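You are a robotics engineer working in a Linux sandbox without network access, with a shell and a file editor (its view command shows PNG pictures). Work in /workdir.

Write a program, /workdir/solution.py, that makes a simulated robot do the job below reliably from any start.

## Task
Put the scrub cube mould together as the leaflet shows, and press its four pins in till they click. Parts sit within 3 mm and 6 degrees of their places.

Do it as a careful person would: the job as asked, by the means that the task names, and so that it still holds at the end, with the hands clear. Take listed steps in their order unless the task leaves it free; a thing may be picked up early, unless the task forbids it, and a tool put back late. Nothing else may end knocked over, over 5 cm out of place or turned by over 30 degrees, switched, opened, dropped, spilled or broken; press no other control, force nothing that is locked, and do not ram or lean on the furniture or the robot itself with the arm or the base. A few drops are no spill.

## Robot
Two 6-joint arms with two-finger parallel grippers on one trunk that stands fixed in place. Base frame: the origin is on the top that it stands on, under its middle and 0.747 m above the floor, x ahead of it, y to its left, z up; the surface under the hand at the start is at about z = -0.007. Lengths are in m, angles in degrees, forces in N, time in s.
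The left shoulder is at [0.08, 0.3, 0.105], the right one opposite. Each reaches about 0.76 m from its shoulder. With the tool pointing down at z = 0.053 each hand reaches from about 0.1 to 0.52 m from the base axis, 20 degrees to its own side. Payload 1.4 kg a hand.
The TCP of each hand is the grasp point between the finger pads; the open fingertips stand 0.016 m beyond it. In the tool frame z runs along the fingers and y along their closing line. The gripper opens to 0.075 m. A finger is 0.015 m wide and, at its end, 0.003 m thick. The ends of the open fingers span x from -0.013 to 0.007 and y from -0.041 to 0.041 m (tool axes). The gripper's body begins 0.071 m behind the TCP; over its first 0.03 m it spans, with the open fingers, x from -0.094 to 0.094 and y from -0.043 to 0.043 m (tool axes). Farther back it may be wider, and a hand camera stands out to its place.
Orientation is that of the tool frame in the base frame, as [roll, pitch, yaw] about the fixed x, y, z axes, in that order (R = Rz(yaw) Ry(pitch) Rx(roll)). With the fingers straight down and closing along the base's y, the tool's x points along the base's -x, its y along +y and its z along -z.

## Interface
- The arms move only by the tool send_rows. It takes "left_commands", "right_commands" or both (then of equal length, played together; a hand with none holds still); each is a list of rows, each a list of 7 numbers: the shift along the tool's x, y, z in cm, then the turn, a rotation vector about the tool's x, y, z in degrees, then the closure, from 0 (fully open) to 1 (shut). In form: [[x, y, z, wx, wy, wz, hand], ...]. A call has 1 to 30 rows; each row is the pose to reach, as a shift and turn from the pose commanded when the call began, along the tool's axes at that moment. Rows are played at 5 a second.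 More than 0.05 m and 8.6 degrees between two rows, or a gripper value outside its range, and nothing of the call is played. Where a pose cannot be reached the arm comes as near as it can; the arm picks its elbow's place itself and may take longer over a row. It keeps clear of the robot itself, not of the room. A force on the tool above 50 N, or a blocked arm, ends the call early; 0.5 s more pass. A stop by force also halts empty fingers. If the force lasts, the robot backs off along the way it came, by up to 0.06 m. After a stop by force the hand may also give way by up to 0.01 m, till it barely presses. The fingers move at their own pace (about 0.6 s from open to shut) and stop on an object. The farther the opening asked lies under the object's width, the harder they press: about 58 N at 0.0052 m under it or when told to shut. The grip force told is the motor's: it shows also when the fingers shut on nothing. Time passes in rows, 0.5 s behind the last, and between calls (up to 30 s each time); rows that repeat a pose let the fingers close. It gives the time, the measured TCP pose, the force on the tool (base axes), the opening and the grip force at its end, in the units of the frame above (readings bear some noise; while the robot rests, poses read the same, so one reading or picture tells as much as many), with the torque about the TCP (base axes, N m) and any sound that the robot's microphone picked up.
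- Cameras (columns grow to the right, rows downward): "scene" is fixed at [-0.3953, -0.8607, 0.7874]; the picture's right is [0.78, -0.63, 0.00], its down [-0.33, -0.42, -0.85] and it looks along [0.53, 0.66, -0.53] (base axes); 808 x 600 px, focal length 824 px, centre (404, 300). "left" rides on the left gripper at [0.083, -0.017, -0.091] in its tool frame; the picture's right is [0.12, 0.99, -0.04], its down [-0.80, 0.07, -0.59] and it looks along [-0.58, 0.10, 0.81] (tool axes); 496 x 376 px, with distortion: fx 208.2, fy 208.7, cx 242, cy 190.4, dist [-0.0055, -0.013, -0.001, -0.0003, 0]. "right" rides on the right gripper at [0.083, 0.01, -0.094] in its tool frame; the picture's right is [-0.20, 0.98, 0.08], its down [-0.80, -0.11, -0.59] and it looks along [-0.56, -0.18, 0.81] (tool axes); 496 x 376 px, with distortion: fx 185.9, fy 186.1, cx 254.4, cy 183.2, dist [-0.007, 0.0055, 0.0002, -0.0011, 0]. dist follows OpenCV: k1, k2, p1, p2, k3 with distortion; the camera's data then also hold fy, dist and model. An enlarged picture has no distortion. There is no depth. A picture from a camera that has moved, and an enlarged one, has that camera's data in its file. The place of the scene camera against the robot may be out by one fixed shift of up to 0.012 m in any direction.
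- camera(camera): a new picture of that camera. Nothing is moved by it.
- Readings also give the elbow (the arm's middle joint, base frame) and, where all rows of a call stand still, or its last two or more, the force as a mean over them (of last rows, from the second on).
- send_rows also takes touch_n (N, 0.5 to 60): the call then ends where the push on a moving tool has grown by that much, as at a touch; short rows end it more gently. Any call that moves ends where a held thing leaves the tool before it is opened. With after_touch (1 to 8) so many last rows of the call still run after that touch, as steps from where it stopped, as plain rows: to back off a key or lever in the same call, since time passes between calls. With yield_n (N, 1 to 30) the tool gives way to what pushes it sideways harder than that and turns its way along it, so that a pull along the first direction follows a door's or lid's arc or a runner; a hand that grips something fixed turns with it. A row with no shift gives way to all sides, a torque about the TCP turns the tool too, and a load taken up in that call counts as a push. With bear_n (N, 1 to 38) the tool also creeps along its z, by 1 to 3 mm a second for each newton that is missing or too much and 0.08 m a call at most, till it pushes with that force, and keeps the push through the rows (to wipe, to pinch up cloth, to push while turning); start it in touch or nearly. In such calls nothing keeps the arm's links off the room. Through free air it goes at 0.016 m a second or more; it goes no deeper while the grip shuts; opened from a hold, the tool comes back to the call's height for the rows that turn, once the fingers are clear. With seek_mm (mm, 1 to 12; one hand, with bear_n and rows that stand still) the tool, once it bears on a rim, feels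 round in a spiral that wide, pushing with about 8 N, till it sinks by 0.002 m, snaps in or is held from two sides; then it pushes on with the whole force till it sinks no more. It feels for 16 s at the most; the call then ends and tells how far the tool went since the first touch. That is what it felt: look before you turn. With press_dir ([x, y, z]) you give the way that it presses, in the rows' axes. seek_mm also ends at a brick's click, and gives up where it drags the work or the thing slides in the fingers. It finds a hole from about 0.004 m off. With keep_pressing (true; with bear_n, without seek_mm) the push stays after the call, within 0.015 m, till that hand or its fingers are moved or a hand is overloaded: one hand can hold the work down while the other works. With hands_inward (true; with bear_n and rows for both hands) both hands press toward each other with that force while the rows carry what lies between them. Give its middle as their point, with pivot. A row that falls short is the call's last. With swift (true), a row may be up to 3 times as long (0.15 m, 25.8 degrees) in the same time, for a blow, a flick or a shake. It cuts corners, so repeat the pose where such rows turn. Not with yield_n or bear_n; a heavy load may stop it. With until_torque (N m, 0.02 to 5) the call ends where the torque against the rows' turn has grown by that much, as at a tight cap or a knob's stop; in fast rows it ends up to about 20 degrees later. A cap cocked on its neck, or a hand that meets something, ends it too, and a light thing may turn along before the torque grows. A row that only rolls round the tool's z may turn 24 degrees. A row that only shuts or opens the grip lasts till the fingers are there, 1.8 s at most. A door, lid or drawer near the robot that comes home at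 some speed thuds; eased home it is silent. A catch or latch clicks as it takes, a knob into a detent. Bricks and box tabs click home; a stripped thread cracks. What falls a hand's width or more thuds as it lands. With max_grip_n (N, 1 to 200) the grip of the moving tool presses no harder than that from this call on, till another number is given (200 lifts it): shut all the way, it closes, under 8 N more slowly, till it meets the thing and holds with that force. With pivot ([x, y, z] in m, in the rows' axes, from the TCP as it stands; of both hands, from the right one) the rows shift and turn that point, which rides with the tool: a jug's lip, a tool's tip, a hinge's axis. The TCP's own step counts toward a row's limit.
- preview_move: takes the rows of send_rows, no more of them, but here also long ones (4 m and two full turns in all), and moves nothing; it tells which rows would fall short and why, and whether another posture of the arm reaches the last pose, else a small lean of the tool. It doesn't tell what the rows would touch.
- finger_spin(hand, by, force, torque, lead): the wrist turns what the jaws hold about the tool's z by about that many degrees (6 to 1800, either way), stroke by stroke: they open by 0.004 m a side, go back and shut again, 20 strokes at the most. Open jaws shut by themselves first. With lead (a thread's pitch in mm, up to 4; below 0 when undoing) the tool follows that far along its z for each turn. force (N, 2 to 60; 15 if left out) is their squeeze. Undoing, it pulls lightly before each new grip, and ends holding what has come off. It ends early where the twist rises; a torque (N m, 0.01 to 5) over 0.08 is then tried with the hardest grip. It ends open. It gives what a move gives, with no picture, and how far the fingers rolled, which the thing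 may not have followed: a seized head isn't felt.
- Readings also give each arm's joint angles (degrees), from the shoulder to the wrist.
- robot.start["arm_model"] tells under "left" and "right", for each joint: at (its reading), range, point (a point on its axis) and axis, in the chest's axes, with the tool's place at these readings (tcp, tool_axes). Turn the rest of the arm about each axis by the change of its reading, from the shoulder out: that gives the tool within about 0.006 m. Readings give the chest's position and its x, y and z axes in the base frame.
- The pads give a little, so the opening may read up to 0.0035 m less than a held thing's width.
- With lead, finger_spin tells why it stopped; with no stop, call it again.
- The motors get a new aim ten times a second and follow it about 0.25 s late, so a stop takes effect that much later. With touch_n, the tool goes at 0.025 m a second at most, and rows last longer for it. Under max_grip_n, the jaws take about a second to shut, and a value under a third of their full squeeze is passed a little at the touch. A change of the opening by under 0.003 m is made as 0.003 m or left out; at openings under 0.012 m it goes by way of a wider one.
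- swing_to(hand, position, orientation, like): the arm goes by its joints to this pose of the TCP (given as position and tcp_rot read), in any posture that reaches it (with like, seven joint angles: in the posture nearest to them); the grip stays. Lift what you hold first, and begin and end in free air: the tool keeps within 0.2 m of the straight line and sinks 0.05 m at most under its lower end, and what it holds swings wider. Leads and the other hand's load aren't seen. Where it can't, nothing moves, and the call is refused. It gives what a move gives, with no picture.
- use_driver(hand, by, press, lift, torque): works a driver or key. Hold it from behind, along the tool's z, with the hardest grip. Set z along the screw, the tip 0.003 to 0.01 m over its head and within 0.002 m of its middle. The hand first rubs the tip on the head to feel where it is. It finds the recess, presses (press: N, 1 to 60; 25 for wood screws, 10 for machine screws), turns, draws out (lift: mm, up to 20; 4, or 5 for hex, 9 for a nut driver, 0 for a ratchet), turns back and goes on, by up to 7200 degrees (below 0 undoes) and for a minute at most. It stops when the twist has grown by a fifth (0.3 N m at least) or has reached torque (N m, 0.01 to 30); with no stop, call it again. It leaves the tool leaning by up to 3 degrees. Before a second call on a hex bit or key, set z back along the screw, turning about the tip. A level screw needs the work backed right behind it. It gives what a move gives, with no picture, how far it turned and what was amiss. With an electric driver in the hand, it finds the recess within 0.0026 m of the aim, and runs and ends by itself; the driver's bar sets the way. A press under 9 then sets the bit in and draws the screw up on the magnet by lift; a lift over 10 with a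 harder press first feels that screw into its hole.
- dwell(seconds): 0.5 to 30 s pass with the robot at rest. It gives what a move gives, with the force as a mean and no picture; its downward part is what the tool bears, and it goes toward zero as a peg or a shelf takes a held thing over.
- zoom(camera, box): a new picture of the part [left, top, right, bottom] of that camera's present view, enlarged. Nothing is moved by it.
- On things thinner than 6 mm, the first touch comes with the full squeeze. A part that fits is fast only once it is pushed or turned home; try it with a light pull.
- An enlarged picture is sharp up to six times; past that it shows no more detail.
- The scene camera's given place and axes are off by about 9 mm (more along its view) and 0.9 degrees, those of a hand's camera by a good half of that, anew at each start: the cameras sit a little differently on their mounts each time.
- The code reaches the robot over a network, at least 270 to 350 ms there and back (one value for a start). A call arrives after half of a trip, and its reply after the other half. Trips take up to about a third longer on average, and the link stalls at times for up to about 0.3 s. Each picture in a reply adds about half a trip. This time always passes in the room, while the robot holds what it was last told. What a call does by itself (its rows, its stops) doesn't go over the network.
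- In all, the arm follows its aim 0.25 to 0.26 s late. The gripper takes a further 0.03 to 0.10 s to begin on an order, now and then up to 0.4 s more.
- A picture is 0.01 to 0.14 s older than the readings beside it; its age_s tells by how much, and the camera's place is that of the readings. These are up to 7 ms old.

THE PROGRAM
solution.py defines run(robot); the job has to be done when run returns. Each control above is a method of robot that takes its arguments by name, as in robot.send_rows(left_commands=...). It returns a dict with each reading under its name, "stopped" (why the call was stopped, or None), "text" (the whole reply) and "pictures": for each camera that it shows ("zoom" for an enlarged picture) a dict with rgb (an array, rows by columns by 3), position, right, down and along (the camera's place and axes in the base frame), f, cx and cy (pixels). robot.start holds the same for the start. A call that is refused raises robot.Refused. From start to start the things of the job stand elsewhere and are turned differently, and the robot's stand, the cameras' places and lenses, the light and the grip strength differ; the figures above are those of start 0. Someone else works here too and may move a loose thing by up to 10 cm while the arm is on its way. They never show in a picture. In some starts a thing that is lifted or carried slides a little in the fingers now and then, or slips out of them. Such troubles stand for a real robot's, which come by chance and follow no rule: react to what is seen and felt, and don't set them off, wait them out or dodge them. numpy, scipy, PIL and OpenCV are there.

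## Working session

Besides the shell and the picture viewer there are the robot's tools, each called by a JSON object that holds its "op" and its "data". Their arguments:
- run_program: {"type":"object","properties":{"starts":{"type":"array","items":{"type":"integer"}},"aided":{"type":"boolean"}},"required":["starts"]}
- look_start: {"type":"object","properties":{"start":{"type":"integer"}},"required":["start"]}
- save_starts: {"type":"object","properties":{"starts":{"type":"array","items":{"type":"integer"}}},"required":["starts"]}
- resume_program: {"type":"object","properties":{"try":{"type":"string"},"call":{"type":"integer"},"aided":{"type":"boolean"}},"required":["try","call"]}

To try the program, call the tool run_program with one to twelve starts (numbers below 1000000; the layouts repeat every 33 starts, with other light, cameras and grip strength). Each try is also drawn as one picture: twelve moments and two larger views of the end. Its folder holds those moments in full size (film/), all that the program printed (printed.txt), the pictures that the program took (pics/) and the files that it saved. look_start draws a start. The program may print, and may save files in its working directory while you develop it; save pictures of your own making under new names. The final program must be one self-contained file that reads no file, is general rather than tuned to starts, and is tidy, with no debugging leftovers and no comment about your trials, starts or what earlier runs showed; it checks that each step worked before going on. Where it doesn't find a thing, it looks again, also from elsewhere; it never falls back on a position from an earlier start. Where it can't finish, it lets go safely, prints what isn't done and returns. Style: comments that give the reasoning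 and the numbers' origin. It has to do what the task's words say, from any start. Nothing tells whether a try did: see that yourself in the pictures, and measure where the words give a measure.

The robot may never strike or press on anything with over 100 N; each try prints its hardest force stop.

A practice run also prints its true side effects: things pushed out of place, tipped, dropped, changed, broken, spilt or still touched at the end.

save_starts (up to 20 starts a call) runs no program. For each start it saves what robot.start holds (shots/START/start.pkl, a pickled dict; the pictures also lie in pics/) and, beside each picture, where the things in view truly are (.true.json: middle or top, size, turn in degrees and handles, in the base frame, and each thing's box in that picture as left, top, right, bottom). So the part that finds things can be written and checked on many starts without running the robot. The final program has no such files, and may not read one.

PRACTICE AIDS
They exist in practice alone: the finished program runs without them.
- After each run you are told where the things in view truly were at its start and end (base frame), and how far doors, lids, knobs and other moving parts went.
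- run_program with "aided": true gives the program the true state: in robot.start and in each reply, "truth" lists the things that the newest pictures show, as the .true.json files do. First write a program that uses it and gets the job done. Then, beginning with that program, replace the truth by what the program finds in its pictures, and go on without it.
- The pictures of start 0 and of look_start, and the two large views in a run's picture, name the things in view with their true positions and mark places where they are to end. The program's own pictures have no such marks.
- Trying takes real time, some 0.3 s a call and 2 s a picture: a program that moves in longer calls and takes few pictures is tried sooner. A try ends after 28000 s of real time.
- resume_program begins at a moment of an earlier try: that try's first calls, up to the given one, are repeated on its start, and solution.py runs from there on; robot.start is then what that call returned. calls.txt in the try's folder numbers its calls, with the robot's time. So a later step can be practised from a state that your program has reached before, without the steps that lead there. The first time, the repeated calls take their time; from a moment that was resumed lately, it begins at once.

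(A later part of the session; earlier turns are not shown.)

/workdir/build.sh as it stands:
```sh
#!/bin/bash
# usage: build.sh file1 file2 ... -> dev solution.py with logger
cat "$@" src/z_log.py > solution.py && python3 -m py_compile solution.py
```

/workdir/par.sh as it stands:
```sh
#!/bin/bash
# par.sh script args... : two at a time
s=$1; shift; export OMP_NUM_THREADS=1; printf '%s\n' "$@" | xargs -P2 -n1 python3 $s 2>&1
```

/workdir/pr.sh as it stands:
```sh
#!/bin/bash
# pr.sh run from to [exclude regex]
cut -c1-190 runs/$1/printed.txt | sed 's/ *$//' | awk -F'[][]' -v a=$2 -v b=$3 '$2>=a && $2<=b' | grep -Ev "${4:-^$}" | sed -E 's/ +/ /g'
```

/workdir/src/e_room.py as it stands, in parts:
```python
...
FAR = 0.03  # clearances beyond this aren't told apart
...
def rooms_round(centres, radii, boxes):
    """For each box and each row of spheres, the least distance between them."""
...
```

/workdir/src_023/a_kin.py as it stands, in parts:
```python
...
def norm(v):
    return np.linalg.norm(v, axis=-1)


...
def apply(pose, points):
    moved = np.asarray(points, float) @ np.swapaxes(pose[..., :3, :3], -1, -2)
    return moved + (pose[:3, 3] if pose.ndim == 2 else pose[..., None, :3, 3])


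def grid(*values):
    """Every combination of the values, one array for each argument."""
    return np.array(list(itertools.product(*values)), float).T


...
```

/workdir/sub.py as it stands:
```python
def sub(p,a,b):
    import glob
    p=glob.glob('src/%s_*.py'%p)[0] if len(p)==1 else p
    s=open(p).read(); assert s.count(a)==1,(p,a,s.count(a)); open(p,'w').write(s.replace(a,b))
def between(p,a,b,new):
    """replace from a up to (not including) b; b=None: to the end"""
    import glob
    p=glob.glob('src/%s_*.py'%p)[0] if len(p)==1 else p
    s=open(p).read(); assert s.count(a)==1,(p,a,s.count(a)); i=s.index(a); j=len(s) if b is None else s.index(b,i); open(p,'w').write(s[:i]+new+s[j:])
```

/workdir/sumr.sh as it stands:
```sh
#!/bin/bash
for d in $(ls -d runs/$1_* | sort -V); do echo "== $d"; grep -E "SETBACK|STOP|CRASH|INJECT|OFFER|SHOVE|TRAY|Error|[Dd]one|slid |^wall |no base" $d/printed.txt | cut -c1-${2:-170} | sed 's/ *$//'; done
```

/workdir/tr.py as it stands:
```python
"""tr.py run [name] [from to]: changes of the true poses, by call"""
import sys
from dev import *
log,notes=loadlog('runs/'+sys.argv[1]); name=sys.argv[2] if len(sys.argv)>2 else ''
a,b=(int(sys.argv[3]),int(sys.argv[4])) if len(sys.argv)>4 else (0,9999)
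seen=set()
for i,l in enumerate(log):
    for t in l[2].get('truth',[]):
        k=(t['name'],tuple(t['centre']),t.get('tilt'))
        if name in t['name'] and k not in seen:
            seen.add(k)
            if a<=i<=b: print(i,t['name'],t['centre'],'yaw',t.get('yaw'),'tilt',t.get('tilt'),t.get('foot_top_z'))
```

View /workdir/v/show.png

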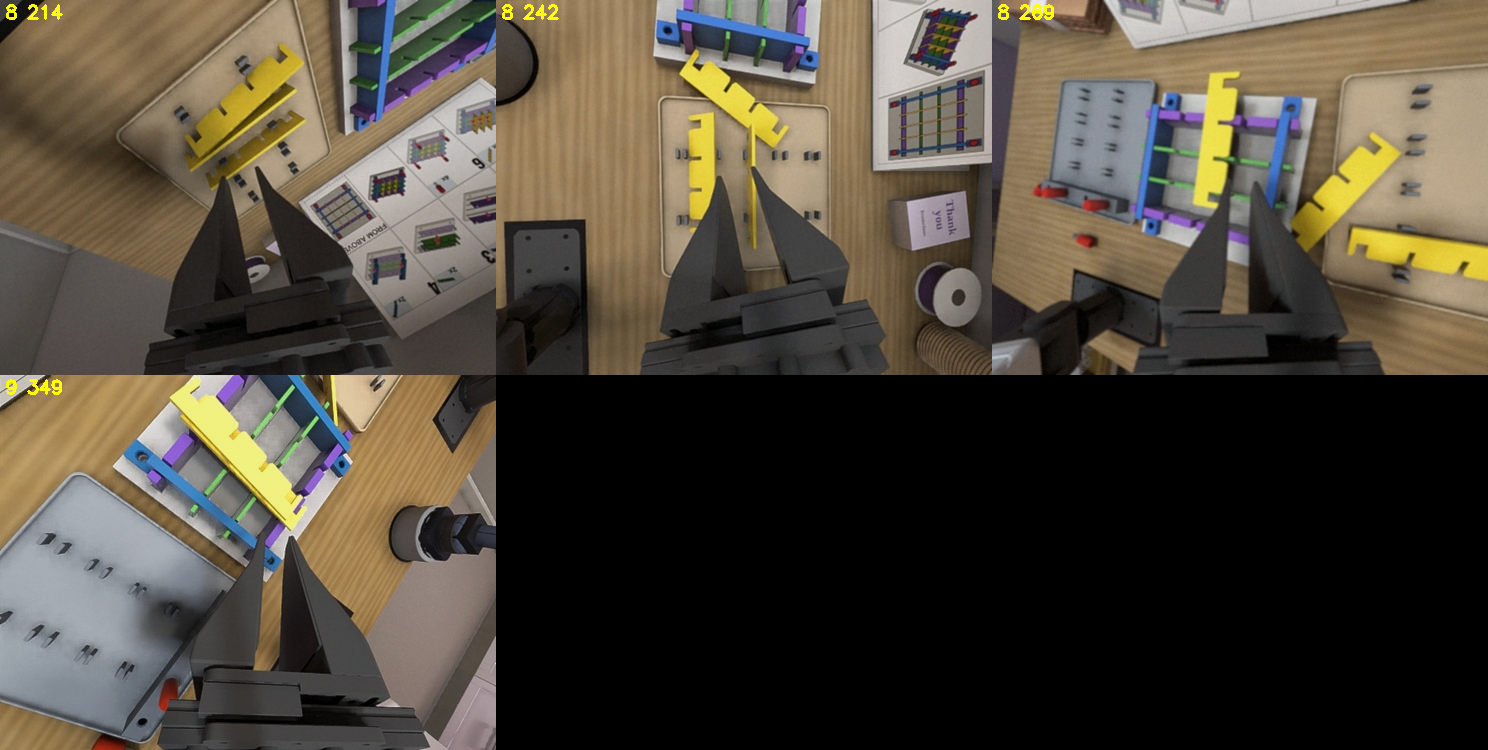

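```bash
cd /workdir && time timeout 570 ./par.sh exp/fake.py 0 1 2 3 5 6 9 13 18 22 25 28 29 32 > v/fake.txt; grep -E "calls|Error|Setback" v/fake.txt; grep -E "MOVE (end|cross)" v/fake.txt | awk '{print int($5)}' | sort -n | uniq -c | tr '\n' ';'; ./build.sh src/[a-y]_*.py
```

```text
0 calls 187 rows 1370
1 calls 207 rows 1636
3 calls 219 rows 1670
2 calls 233 rows 1813
5 calls 210 rows 1612
9 calls 188 rows 1454
6 calls 216 rows 1605
18 calls 220 rows 1639
22 calls 177 rows 1367
      2 -4;      3 -3;     21 -2;     19 -1;
real	9m30.010s
user	0m0.003s
sys	0m0.003s
```

```bash
cd /workdir && python3 - <<'E'
from sub import *
between('e','def rooms_round(','def room_for_hand','''def rooms_round(centres, radii, boxes):
    """For each box and each row of spheres, the least distance between them."""
    radii = np.broadcast_to(radii, centres.shape[:-1])
    lows, highs = (np.moveaxis(centres, -1, 0) + side * (radii + FAR) for side in (-1, 1))
    lowest, highest, rooms = np.stack(lows.min(-1), -1), np.stack(highs.max(-1), -1), []
    for pose, low, high in boxes:
        # To save time, only what comes near the box is measured.
        corners = apply(pose, grid(*zip(low, high)).T)
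        rows = np.all((lowest < corners.max(0)) & (highest > corners.min(0)), -1)
        near = np.nonzero(rows[..., None] & (lows[Z] < corners[:, Z].max()))
        local = apply(inv(pose), centres[near])
        beyond = np.maximum(low - local, local - high)
        rooms.append(np.full(rows.shape, FAR))
        np.minimum.at(rooms[-1], near[:-1], norm(np.maximum(beyond, 0)) + np.minimum(beyond.max(1), 0) - radii[near])
    return rooms


''')
E
cat src/a_kin.py; python3 -m cProfile -s tottime exp/fake.py 1 | grep -A14 "function calls" | cut -c1-130
```

```text
"""Put the scrub cube mould together and press its four pins home.

The fits are closer than the arms' readings are true, so the hand cameras do the measuring. Edge models of the
parts are fitted to the pictures: first the base's, from several sides, which tells how each arm errs; then each
part's before it is gripped; then the held part's and the mould's in one picture, to steer the one into the other.
Lengths are in m and angles in radians unless MM or DEG stands beside them. Poses are 4 x 4 matrices.
"""
import contextlib
import copy
import itertools
import math
from typing import NamedTuple

import cv2
import numpy as np
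from numpy.linalg import inv
from scipy.optimize import least_squares
from scipy.spatial.transform import Rotation

MM, DEG = 0.001, math.pi / 180
X, Y, Z = 0, 1, 2


class Setback(Exception):
    """A step has not worked; it may on another attempt."""


# ---------------------------------------------------------------- poses

def norm(v):
    return np.linalg.norm(v, axis=-1)


def unit(v):
    return np.asarray(v, float) / np.expand_dims(norm(v) + 1e-12, -1)


def frame(axes=np.eye(3), origin=(0, 0, 0)):
    pose = np.zeros(np.broadcast_shapes(np.shape(axes)[:-2], np.shape(origin)[:-1]) + (4, 4))
    pose[..., :3, :3], pose[..., :3, 3], pose[..., 3, 3] = axes, origin, 1
    return pose


def shift(x=0.0, y=0.0, z=0.0):
    return frame(origin=np.stack(np.broadcast_arrays(x, y, z), -1))


def turn(axis, angle):
    pose = frame(origin=np.zeros(np.shape(angle) + (3,)))
    i, j = (axis + 1) % 3, (axis + 2) % 3
    pose[..., i, i] = pose[..., j, j] = np.cos(angle)
    pose[..., j, i], pose[..., i, j] = np.sin(angle), -np.sin(angle)
    return pose


def motion(x):
    """The pose given by a shift and a rotation vector; twist is the reverse."""
    return frame(cv2.Rodrigues(np.array(x[3:6], float))[0], x[:3])


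def twist(pose):
    return np.concatenate([pose[..., :3, 3], Rotation.from_matrix(pose[..., :3, :3]).as_rotvec()], -1)


def nudged(pose, x):
    """The pose shifted along the room's axes and turned about them, round its own origin; gap is the reverse."""
    return frame(motion(x)[:3, :3] @ pose[:3, :3], pose[:3, 3] + x[:3])


def gap(pose, goal):
    return twist(frame(goal[:3, :3] @ pose[:3, :3].T, goal[:3, 3] - pose[:3, 3]))


def straight(pose, goal, length, angle):
    """Poses on the straight way to the goal, no farther apart than this."""
    way = gap(pose, goal)
    count = math.ceil(max(norm(way[:3]) / length, norm(way[3:]) / angle) + 1e-6)
    return np.array([nudged(pose, way * k / count) for k in range(1, count + 1)])


def apply(pose, points):
    moved = np.asarray(points, float) @ np.swapaxes(pose[..., :3, :3], -1, -2)
    return moved + (pose[:3, 3] if pose.ndim == 2 else pose[..., None, :3, 3])


def grid(*values):
    """Every combination of the values, one array for each argument."""
    return np.array(list(itertools.product(*values)), float).T


def yaw_of(pose):
    return math.atan2(pose[Y, X], pose[X, X])
         27278950 function calls (27246156 primitive calls) in 67.688 seconds

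   Ordered by: internal time

   ncalls  tottime  percall  cumtime  percall filename:lineno(function)
  1330349   21.074    0.000   21.074    0.000 {method 'reduce' of 'numpy.ufunc' objects}
     3553   12.911    0.004   44.352    0.012 e_room.py:43(rooms_round)
   484132    4.837    0.000    5.574    0.000 a_kin.py:81(apply)
     3501    3.963    0.001   61.611    0.018 e_room.py:65(clearances)
   196775    3.885    0.000    3.885    0.000 {method 'nonzero' of 'numpy.ndarray' objects}
   267351    2.076    0.000   10.948    0.000 _linalg.py:2623(norm)
   196693    1.330    0.000    1.330    0.000 {method 'at' of 'numpy.ufunc' objects}
   220316    1.063    0.000    2.340    0.000 _linalg.py:557(inv)
   184011    0.954    0.000    1.420    0.000 function_base.py:26(linspace)
     7030    0.872    0.000    4.049    0.001 e_room.py:20(gripper_spheres)
```

```bash
cd /workdir && python3 - <<'E'
from sub import *
sub('a','return np.linalg.norm(v, axis=-1)','return np.sqrt(np.einsum("...i,...i", v, v))')
sub('e','np.minimum(beyond.max(1), 0)','np.minimum(np.max([*beyond.T], 0), 0)')
E
python3 -m cProfile -s tottime exp/fake.py 1 | grep -B1 -A9 "function calls" | cut -c1-130; ./build.sh src/[a-y]_*.py
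```

```text
48s
         27601671 function calls (27568881 primitive calls) in 48.000 seconds

   Ordered by: internal time

   ncalls  tottime  percall  cumtime  percall filename:lineno(function)
     3553   11.456    0.003   30.670    0.009 e_room.py:43(rooms_round)
   484132    4.285    0.000    4.944    0.000 a_kin.py:81(apply)
  1062998    3.982    0.000    3.982    0.000 {method 'reduce' of 'numpy.ufunc' objects}
   196775    3.593    0.000    3.593    0.000 {method 'nonzero' of 'numpy.ndarray' objects}
     3501    3.507    0.001   42.852    0.012 e_room.py:65(clearances)
```

{"op": "run_program", "data": {"starts": [1,6,27,29,2,5], "aided": true}}

```text
start 1: the program ran to its end; ended at 1397 s after 651 calls; force stops 1, the hardest at 50 N; side effects: none; picture: runs/026_start1/film.png
truly, at the start (base frame, m): side wall middle [0.347, 0.263, 0.023], turned -96.0 degrees; side wall middle [0.387, 0.259, 0.023], turned 84.0 degrees; long divider middle [0.267, 0.272, 0.023], turned -96.0 degrees; long divider middle [0.307, 0.267, 0.023], turned -96.0 degrees; end wall middle [0.304, -0.226, 0.019], turned 79.0 degrees; end wall middle [0.348, -0.235, 0.018], turned 79.0 degrees; cross divider middle [0.185, -0.203, 0.018], turned 79.0 degrees; cross divider middle [0.224, -0.211, 0.018], turned 79.0 degrees; cross divider middle [0.264, -0.219, 0.018], turned -101.0 degrees; locking pin middle [0.209, 0.327, 0.013], turned -53.0 degrees; locking pin middle [0.176, 0.265, 0.005], turned -175.0 degrees; locking pin middle [0.215, 0.207, 0.029], turned -96.0 degrees; mould side tray middle [0.304, 0.268, 0.011], turned -96.0 degrees; mould end tray middle [0.268, -0.219, 0.006], turned -101.0 degrees; card pack middle [0.582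, -0.296, 0.012], turned -107.0 degrees; ribbon reel middle [0.6, -0.432, 0.01], turned -45.0 degrees
truly, at the end (base frame, m): side wall middle [0.33, 0.002, 0.026], turned 82.0 degrees; side wall middle [0.213, 0.018, 0.026], turned -98.0 degrees; long divider middle [0.253, 0.013, 0.026], turned -98.0 degrees; long divider middle [0.29, 0.008, 0.026], turned 82.0 degrees; end wall middle [0.282, 0.087, 0.031], turned -8.0 degrees; end wall middle [0.261, -0.067, 0.031], turned -8.0 degrees; cross divider middle [0.267, -0.026, 0.031], turned -8.0 degrees; cross divider middle [0.277, 0.048, 0.031], turned -8.0 degrees; cross divider middle [0.272, 0.011, 0.031], turned 172.0 degrees; locking pin middle [0.179, -0.055, 0.029], turned -34.0 degrees; locking pin middle [0.201, 0.098, 0.029], turned 151.0 degrees; locking pin middle [0.364, 0.075, 0.029], turned 157.0 degrees; locking pin middle [0.342, -0.078, 0.029], turned -6.0 degrees; mould side tray middle [0.307, 0.269, 0.011], turned -97.0 degrees; mould end tray middle [0.268, -0.219, 0.006], turned -101.0 degrees
truly, parts that move: brown carton back bottom flap turns from 90 (shut) to 0 (open) degrees: 0 at the start, 0 to 0 on the way, 0 at the end

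start 6: the program ran to its end; ended at 1328 s after 691 calls; force stops 0; side effects: none; picture: runs/026_start6/film.png
truly, at the start (base frame, m): side wall middle [0.297, 0.242, 0.02], turned -85.0 degrees; side wall middle [0.337, 0.246, 0.02], turned 95.0 degrees; long divider middle [0.217, 0.235, 0.02], turned -85.0 degrees; long divider middle [0.257, 0.239, 0.02], turned -85.0 degrees; end wall middle [0.342, -0.276, 0.015], turned 95.0 degrees; end wall middle [0.387, -0.272, 0.015], turned 95.0 degrees; cross divider middle [0.221, -0.288, 0.015], turned 95.0 degrees; cross divider middle [0.261, -0.284, 0.015], turned 95.0 degrees; cross divider middle [0.301, -0.28, 0.015], turned 95.0 degrees; locking pin middle [0.194, 0.231, 0.007], turned 8.0 degrees; locking pin middle [0.138, 0.344, 0.006], turned 119.0 degrees; locking pin middle [0.135, 0.213, 0.006], turned -131.0 degrees; locking pin middle [0.178, 0.161, 0.026], turned -85.0 degrees; mould end tray middle [0.305, -0.28, 0.003], turned -85.0 degrees; mould side tray middle [0.254, 0.239, 0.007], turned -85.0 degrees; mailer bundle middle [0.572, 0.413, 0.017], turned -83.0 degrees
truly, at the end (base frame, m): side wall middle [0.27, 0.072, 0.028], turned 64.0 degrees; side wall middle [0.375, 0.02, 0.026], turned -116.0 degrees; long divider middle [0.306, 0.054, 0.028], turned -116.0 degrees; long divider middle [0.339, 0.038, 0.027], turned -116.0 degrees; end wall middle [0.288, -0.024, 0.029], turned -26.0 degrees; end wall middle [0.357, 0.115, 0.035], turned 154.0 degrees; cross divider middle [0.339, 0.079, 0.033], turned 153.0 degrees; cross divider middle [0.322, 0.046, 0.032], turned 154.0 degrees; cross divider middle [0.306, 0.012, 0.03], turned -26.0 degrees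; locking pin middle [0.215, 0.013, 0.029], turned 146.0 degrees; locking pin middle [0.431, 0.079, 0.032], turned 139.0 degrees; locking pin middle [0.284, 0.152, 0.035], turned 102.0 degrees; locking pin middle [0.362, -0.06, 0.026], turned 122.0 degrees; mould end tray middle [0.305, -0.28, 0.003], turned -85.0 degrees; mould side tray middle [0.253, 0.239, 0.007], turned -85.0 degrees

start 27: the program ran to its end; ended at 1118 s after 557 calls; force stops 0; side effects: none; picture: runs/026_start27/film.png
truly, at the start (base frame, m): side wall middle [0.359, 0.28, 0.029], turned -95.0 degrees; side wall middle [0.404, 0.276, 0.029], turned 85.0 degrees; long divider middle [0.269, 0.287, 0.029], turned -95.0 degrees; long divider middle [0.314, 0.283, 0.029], turned -95.0 degrees; end wall middle [0.296, -0.243, 0.024], turned 86.0 degrees; end wall middle [0.346, -0.246, 0.024], turned 86.0 degrees; cross divider middle [0.177, -0.239, 0.024], turned 87.0 degrees; cross divider middle [0.205, -0.237, 0.024], turned 86.0 degrees; cross divider middle [0.25, -0.24, 0.024], turned 86.0 degrees; locking pin middle [0.204, 0.365, 0.018], turned 8.0 degrees; locking pin middle [0.239, 0.322, 0.036], turned 178.0 degrees; locking pin middle [0.157, 0.288, 0.009], turned -180.0 degrees; locking pin middle [0.212, 0.213, 0.036], turned -95.0 degrees; mould side tray middle [0.311, 0.284, 0.015], turned -95.0 degrees; mould end tray middle [0.254, -0.24, 0.01], turned -94.0 degrees; card pack middle [0.604, -0.294, 0.016], turned -102.0 degrees
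truly, at the end (base frame, m): side wall middle [0.343, 0.025, 0.032], turned 85.0 degrees; side wall middle [0.211, 0.037, 0.032], turned -95.0 degrees; long divider middle [0.298, 0.029, 0.032], turned -95.0 degrees; long divider middle [0.256, 0.033, 0.032], turned 85.0 degrees; end wall middle [0.285, 0.117, 0.038], turned -5.0 degrees; end wall middle [0.269, -0.056, 0.038], turned -5.0 degrees; cross divider middle [0.277, 0.031, 0.038], turned -5.0 degrees; cross divider middle [0.28, 0.073, 0.038], turned -5.0 degrees; cross divider middle [0.274, -0.011, 0.038], turned -5.0 degrees; locking pin middle [0.193, 0.125, 0.036], turned -162.0 degrees; locking pin middle [0.376, 0.109, 0.036], turned -164.0 degrees; locking pin middle [0.178, -0.048, 0.036], turned 46.0 degrees; locking pin middle [0.361, -0.064, 0.036], turned -26.0 degrees; mould side tray middle [0.312, 0.283, 0.015], turned -95.0 degrees; mould end tray middle [0.255, -0.24, 0.01], turned -94.0 degrees

start 29: the program ran to its end; ended at 1196 s after 610 calls; force stops 0; side effects: none; picture: runs/026_start29/film.png
truly, at the start (base frame, m): side wall middle [0.361, 0.369, 0.024], turned -95.0 degrees; side wall middle [0.402, 0.365, 0.024], turned 85.0 degrees; long divider middle [0.279, 0.375, 0.024], turned -95.0 degrees; long divider middle [0.32, 0.372, 0.024], turned -95.0 degrees; end wall middle [0.308, -0.174, 0.019], turned 84.0 degrees; end wall middle [0.353, -0.178, 0.019], turned 84.0 degrees; cross divider middle [0.198, -0.159, 0.019], turned 78.0 degrees; cross divider middle [0.225, -0.165, 0.019], turned 84.0 degrees; cross divider middle [0.276, -0.152, 0.019], turned 85.0 degrees; locking pin middle [0.268, 0.435, 0.011], turned 69.0 degrees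; locking pin middle [0.251, 0.355, 0.011], turned 75.0 degrees; locking pin middle [0.228, 0.308, 0.03], turned -95.0 degrees; mould side tray middle [0.317, 0.372, 0.011], turned -95.0 degrees; ribbon reel middle [0.546, -0.297, 0.013], turned -107.0 degrees; mould end tray middle [0.27, -0.17, 0.007], turned -96.0 degrees; mould base middle [0.284, 0.119, 0.006], turned -95.0 degrees
truly, at the end (base frame, m): side wall middle [0.225, 0.121, 0.027], turned 87.0 degrees; side wall middle [0.345, 0.115, 0.027], turned 87.0 degrees; long divider middle [0.304, 0.117, 0.027], turned -93.0 degrees; long divider middle [0.266, 0.119, 0.027], turned 87.0 degrees; end wall middle [0.29, 0.197, 0.032], turned 177.0 degrees; end wall middle [0.281, 0.039, 0.032], turned -3.0 degrees; cross divider middle [0.285, 0.118, 0.032], turned 177.0 degrees; cross divider middle [0.288, 0.156, 0.032], turned 177.0 degrees; cross divider middle [0.283, 0.08, 0.032], turned -3.0 degrees; locking pin middle [0.206, 0.201, 0.03], turned -125.0 degrees; locking pin middle [0.197, 0.043, 0.03], turned 149.0 degrees; locking pin middle [0.365, 0.034, 0.03], turned -101.0 degrees; locking pin middle [0.373, 0.192, 0.03], turned -70.0 degrees; mould side tray middle [0.321, 0.37, 0.011], turned -97.0 degrees; mould end tray middle [0.265, -0.169, 0.007], turned -95.0 degrees

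start 2: the program ran to its end; ended at 1292 s after 669 calls; force stops 0; side effects: none; picture: runs/026_start2/film.png
truly, at the start (base frame, m): side wall middle [0.343, 0.307, 0.024], turned -91.0 degrees; side wall middle [0.387, 0.307, 0.024], turned 89.0 degrees; long divider middle [0.255, 0.309, 0.024], turned -91.0 degrees; long divider middle [0.299, 0.308, 0.024], turned -91.0 degrees; end wall middle [0.322, -0.192, 0.019], turned 89.0 degrees; end wall middle [0.371, -0.193, 0.019], turned 89.0 degrees; cross divider middle [0.189, -0.19, 0.019], turned 89.0 degrees; cross divider middle [0.233, -0.19, 0.019], turned 89.0 degrees; cross divider middle [0.294, -0.195, 0.019], turned 87.0 degrees; locking pin middle [0.211, 0.517, 0.005], turned -90.0 degrees; locking pin middle [0.303, 0.533, 0.005], turned -92.0 degrees; locking pin middle [0.229, 0.285, 0.01], turned 171.0 degrees; locking pin middle [0.204, 0.233, 0.031], turned -91.0 degrees; mould side tray middle [0.296, 0.308, 0.01], turned -91.0 degrees; mould end tray middle [0.281, -0.191, 0.005], turned -91.0 degrees; ribbon reel middle [0.587, -0.379, 0.01], turned -66.0 degrees
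truly, at the end (base frame, m): side wall middle [0.344, 0.052, 0.027], turned 89.0 degrees; side wall middle [0.215, 0.054, 0.027], turned 89.0 degrees; long divider middle [0.3, 0.053, 0.027], turned 89.0 degrees; long divider middle [0.259, 0.053, 0.027], turned -91.0 degrees; end wall middle [0.281, 0.138, 0.032], turned -1.0 degrees; end wall middle [0.279, -0.032, 0.032], turned -1.0 degrees; cross divider middle [0.281, 0.094, 0.032], turned -1.0 degrees; cross divider middle [0.279, 0.012, 0.032], turned -1.0 degrees; cross divider middle [0.28, 0.053, 0.032], turned -1.0 degrees; locking pin middle [0.371, 0.137, 0.031], turned -23.0 degrees; locking pin middle [0.188, -0.03, 0.031], turned 175.0 degrees; locking pin middle [0.191, 0.14, 0.031], turned 160.0 degrees; locking pin middle [0.368, -0.033, 0.031], turned -17.0 degrees; mould side tray middle [0.296, 0.308, 0.01], turned -91.0 degrees; mould end tray middle [0.283, -0.191, 0.005], turned -91.0 degrees

start 5: the program ran to its end; ended at 1108 s after 548 calls; force stops 0; side effects: none; picture: runs/026_start5/film.png
truly, at the start (base frame, m): side wall middle [0.391, 0.342, 0.029], turned -96.0 degrees; side wall middle [0.436, 0.338, 0.029], turned 84.0 degrees; long divider middle [0.301, 0.352, 0.029], turned -96.0 degrees; long divider middle [0.346, 0.347, 0.029], turned -96.0 degrees; end wall middle [0.325, -0.222, 0.023], turned 89.0 degrees; end wall middle [0.375, -0.223, 0.023], turned 89.0 degrees; cross divider middle [0.172, -0.213, 0.023], turned 86.0 degrees; cross divider middle [0.219, -0.239, 0.023], turned 85.0 degrees; cross divider middle [0.278, -0.221, 0.023], turned 89.0 degrees; locking pin middle [0.283, 0.401, 0.014], turned 76.0 degrees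; locking pin middle [0.268, 0.51, 0.008], turned 85.0 degrees; locking pin middle [0.175, 0.363, 0.009], turned -28.0 degrees; locking pin middle [0.243, 0.278, 0.035], turned -96.0 degrees; mould side tray middle [0.343, 0.347, 0.014], turned -96.0 degrees; mould end tray middle [0.283, -0.221, 0.009], turned -91.0 degrees; ribbon reel middle [0.57, -0.335, 0.014], turned -136.0 degrees
truly, at the end (base frame, m): side wall middle [0.371, 0.088, 0.032], turned 84.0 degrees; side wall middle [0.239, 0.102, 0.032], turned 84.0 degrees; long divider middle [0.326, 0.093, 0.032], turned -96.0 degrees; long divider middle [0.284, 0.097, 0.032], turned 84.0 degrees; end wall middle [0.314, 0.182, 0.037], turned 174.0 degrees; end wall middle [0.296, 0.007, 0.037], turned -6.0 degrees; cross divider middle [0.309, 0.137, 0.037], turned 174.0 degrees; cross divider middle [0.305, 0.095, 0.037], turned -6.0 degrees; cross divider middle [0.301, 0.053, 0.037], turned -6.0 degrees; locking pin middle [0.204, 0.017, 0.035], turned -171.0 degrees; locking pin middle [0.407, 0.172, 0.035], turned 10.0 degrees; locking pin middle [0.222, 0.191, 0.035], turned -4.0 degrees; locking pin middle [0.389, -0.002, 0.035], turned -47.0 degrees; mould side tray middle [0.343, 0.347, 0.014], turned -96.0 degrees; mould end tray middle [0.283, -0.221, 0.009], turned -91.0 degrees
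```

```bash
cd /workdir; ./sumr.sh 026 150; python3 tr.py 026_start6 base | cut -c1-100
```

```text
== runs/026_start1
[438] STOP stopped in row 2 (right hand): the force on the tool passed its limit at 50 N (the readings are from after the stop); the commanded pose is
[438] SETBACK the right arm was stopped: stopped in row 2 (right hand): the force on the tool passed its limit at 50 N (the readings are from after th
[543] SHOVE pin left -27.7 [209.56 338.69   9.11] [207.99 398.67   9.11] [ 0.31  0.19 -0.93]
[547] SETBACK the pin isn't where it was
[560] SHOVE pin left -26.1 [207.82 336.24   9.32] [207.17 396.24   9.32] [ 0.26 -0.   -0.97]
[592] slid [-4.01  0.26 -0.64  0.02 14.19  0.85] 0.89
Done: the mould is together and its four pins are home.
wall 2764 cpu 211 calls 652
== runs/026_start2
[126] slid [-0.01  0.14 -0.14 -0.    0.81  0.13] 0.94
[247] slid [ 0.13 -0.17 -5.03 -0.01 -0.46 -0.04] 0.98
[374] slid [-0.68  0.52 -0.26 -0.17 -0.14  0.11] 0.92
[550] slid [ 3.56  0.2   0.04 -0.03 -0.67  0.01] 0.81
[595] SETBACK the pin isn't where it was
Done: the mould is together and its four pins are home.
wall 2494 cpu 178 calls 670
== runs/026_start5
[258] slid [-0.16  0.06  0.07  0.04 -1.48  0.17] 0.87
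[329] slid [-0.53  0.45 -0.45  0.19  0.05 -0.07] 0.83
Done: the mould is together and its four pins are home.
wall 2040 cpu 125 calls 549
== runs/026_start6
[220] slid [ 3.41  0.1  11.99  0.08 -0.13 -0.16] 0.63
[446] STOP None ["left hand out of reach, approached as far as the arm can: row 2 (row 2: the arm would meet the robot's body; short by 0.012 m and 3.
[446] SETBACK the left arm was stopped: out of reach
Done: the mould is together and its four pins are home.
wall 2791 cpu 163 calls 692
== runs/026_start27
[186] slid [-10.73   0.07   3.44   0.08  -0.3    0.02] 0.69
[208] slid [ 4.04 -0.32  1.45  0.02 -0.26 -0.18] 0.61
[270] slid [-0.31 -0.05 -1.38  0.01 -1.88  0.02] 0.99
[299] slid [-0.44 -0.06 -1.45  0.01 -1.95 -0.01] 0.99
[501] slid [-0.83  0.2   0.24 -0.05 13.72 -0.52] 0.91
Done: the mould is together and its four pins are home.
wall 2310 cpu 105 calls 558
== runs/026_start29
[15] no base
[38] no base
Done: the mould is together and its four pins are home.
wall 2475 cpu 144 calls 611
4 mould base [0.265, -0.017, 0.002] yaw -85.0 tilt 0 [-0.006, 0.01]
371 mould base [0.264, -0.016, 0.002] yaw -85.0 tilt 0 [-0.006, 0.01]
393 mould base [0.265, -0.016, 0.004] yaw -85.0 tilt 2 [-0.008, 0.016]
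442 mould base [0.268, -0.02, 0.002] yaw -84.0 tilt 0 [-0.006, 0.01]
450 mould base [0.256, -0.003, 0.014] yaw -86.0 tilt 8 [-0.008, 0.036]
455 mould base [0.303, 0.063, 0.007] yaw -112.0 tilt 3 [-0.008, 0.022]
477 mould base [0.309, 0.058, 0.007] yaw -115.0 tilt 3 [-0.008, 0.021]
492 mould base [0.314, 0.053, 0.007] yaw -117.0 tilt 3 [-0.008, 0.021]
495 mould base [0.314, 0.054, 0.007] yaw -117.0 tilt 3 [-0.008, 0.021]
510 mould base [0.314, 0.053, 0.007] yaw -117.0 tilt 2 [-0.008, 0.021]
514 mould base [0.314, 0.054, 0.012] yaw -117.0 tilt 1 [0.001, 0.022]
515 mould base [0.314, 0.054, 0.011] yaw -117.0 tilt 1 [0.001, 0.021]
577 mould base [0.318, 0.054, 0.007] yaw -119.0 tilt 3 [-0.008, 0.021]
580 mould base [0.318, 0.054, 0.009] yaw -119.0 tilt 5 [-0.008, 0.027]
581 mould base [0.319, 0.053, 0.007] yaw -119.0 tilt 3 [-0.008, 0.022]
594 mould base [0.319, 0.053, 0.008] yaw -119.0 tilt 4 [-0.008, 0.025]
595 mould base [0.32, 0.053, 0.01] yaw -119.0 tilt 6 [-0.008, 0.029]
601 mould base [0.32, 0.052, 0.009] yaw -119.0 tilt 4 [-0.008, 0.025]
611 mould base [0.32, 0.053, 0.007] yaw -120.0 tilt 3 [-0.008, 0.021]
641 mould base [0.321, 0.049, 0.008] yaw -118.0 tilt 4 [-0.007, 0.023]
644 mould base [0.322, 0.049, 0.007] yaw -117.0 tilt 2 [-0.008, 0.021]
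663 mould base [0.323, 0.046, 0.007] yaw -116.0 tilt 3 [-0.007, 0.022]
666 mould base [0.322, 0.047, 0.008] yaw -116.0 tilt 4 [-0.007, 0.022]
667 mould base [0.323, 0.047, 0.007] yaw -116.0 tilt 3 [-0.008, 0.021]
668 mould base [0.323, 0.047, 0.007] yaw -116.0 tilt 2 [-0.008, 0.021]
679 mould base [0.323, 0.047, 0.008] yaw -116.0 tilt 4 [-0.007, 0.022]
```

```bash
cd /workdir && ls src && wc -l src/*.py && ./pr.sh 026_start6 425 470
```

```text
a_kin.py
b_shapes.py
c_vision.py
d_arm.py
e_room.py
f_find.py
g_bench.py
h_plan.py
i_hands.py
j_job.py
z_log.py
    92 src/a_kin.py
   184 src/b_shapes.py
   224 src/c_vision.py
   237 src/d_arm.py
   125 src/e_room.py
   254 src/f_find.py
   290 src/g_bench.py
   117 src/h_plan.py
   324 src/i_hands.py
   325 src/j_job.py
    47 src/z_log.py
  2219 total
[425] steer [-0.17 0.95 2. ]
[426] gripped 15.699999999999998 [-1.14 -0.07 2.17 0.29 0.31 -0.18]
[428] held [ 1.34 -0.05 0.68 0.08 0.01 -0.22] 0.90
[428] DELIVER -1.8
[432] held [ 0.87 0.06 1.35 0.02 0.57 -0.06] 0.89
[432] mould [ 1.28 3.72 0.42 -0.06 -0.57 -0.24] 0.82
[435] held [ 1.04 -0. 1.12 0.02 0.39 -0.05] 0.92
[435] mould [ 0.24 0.58 0.67 0.28 -0.24 0.21] 0.72
[435] steer [-2.07 1.11 1.87]
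[438] held [ 1.06 0.01 1.12 0.01 0.29 -0.01] 0.94
[438] mould [-0.03 1.35 -0.27 -0.21 0.14 0.15] 0.73
[438] steer [-1.9 -0.36 0.04]
[441] held [ 0.98 0.05 1.26 -0.02 0.19 0.08] 0.92
[441] mould [ 0.25 -0.62 0.1 0.05 -0.09 -0.23] 0.73
[441] steer [ 0.17 0.38 -0.56]
[444] held [ 0.45 0.07 1.45 -0.03 1.92 0.07] 0.88
[444] mould [ 2.86 3.17 -0.31 0.02 0.24 1.11] 0.87
[444] at [-0.87 -0.68 1.65] [-3.5 5.1 6.4]
[445] deeper [-2.74 1.81 -4.26] [-1. -2.1 6.8]
[446] STOP None ["left hand out of reach, approached as far as the arm can: row 2 (row 2: the arm would meet the robot's body; short by 0.012 m and 3.0 degrees)", "left joints allow a turn a
[446] SETBACK the left arm was stopped: out of reach
[457] plate cross divider [297.2 66.28 10.94] 157.9 score 1.00 share 0.73
[457] plate cross divider [284.13 30.39 10.84] 158.3 score 1.00 share 0.72
[457] plate cross divider [313.88 101.51 10.43] 157.6 score 0.78 share 0.73
[457] find mould [ 28.94 85.04 3.27 2.71 0.61 -28.58] [0.08 0.9 0.14 0.13 0.89 0.44 0.52]
[458] held [0.95 0. 0.68 0.01 2.11 0.01] 0.91
[458] DELIVER -4.1
[464] held [ 0.85 -0.07 0.75 -0.01 2.46 0.09] 0.91
[464] mould [ 1.76 3.03 -2.26 0.01 0.54 -0.24] 0.84
[467] held [ 0.51 -0. 1.27 -0.04 2.67 0.19] 0.95
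[467] mould [ 0.3 0.28 0.67 0.02 -0.17 -0.06] 0.67
[467] steer [-0.7 1.81 2.18]
[470] held [ 0.56 0.01 1.19 -0.03 2.68 0.15] 0.93
[470] mould [-0.47 0.36 -0.63 -0.36 0.03 0.06] 0.73
[470] steer [-0.82 -0.79 0.06]
```

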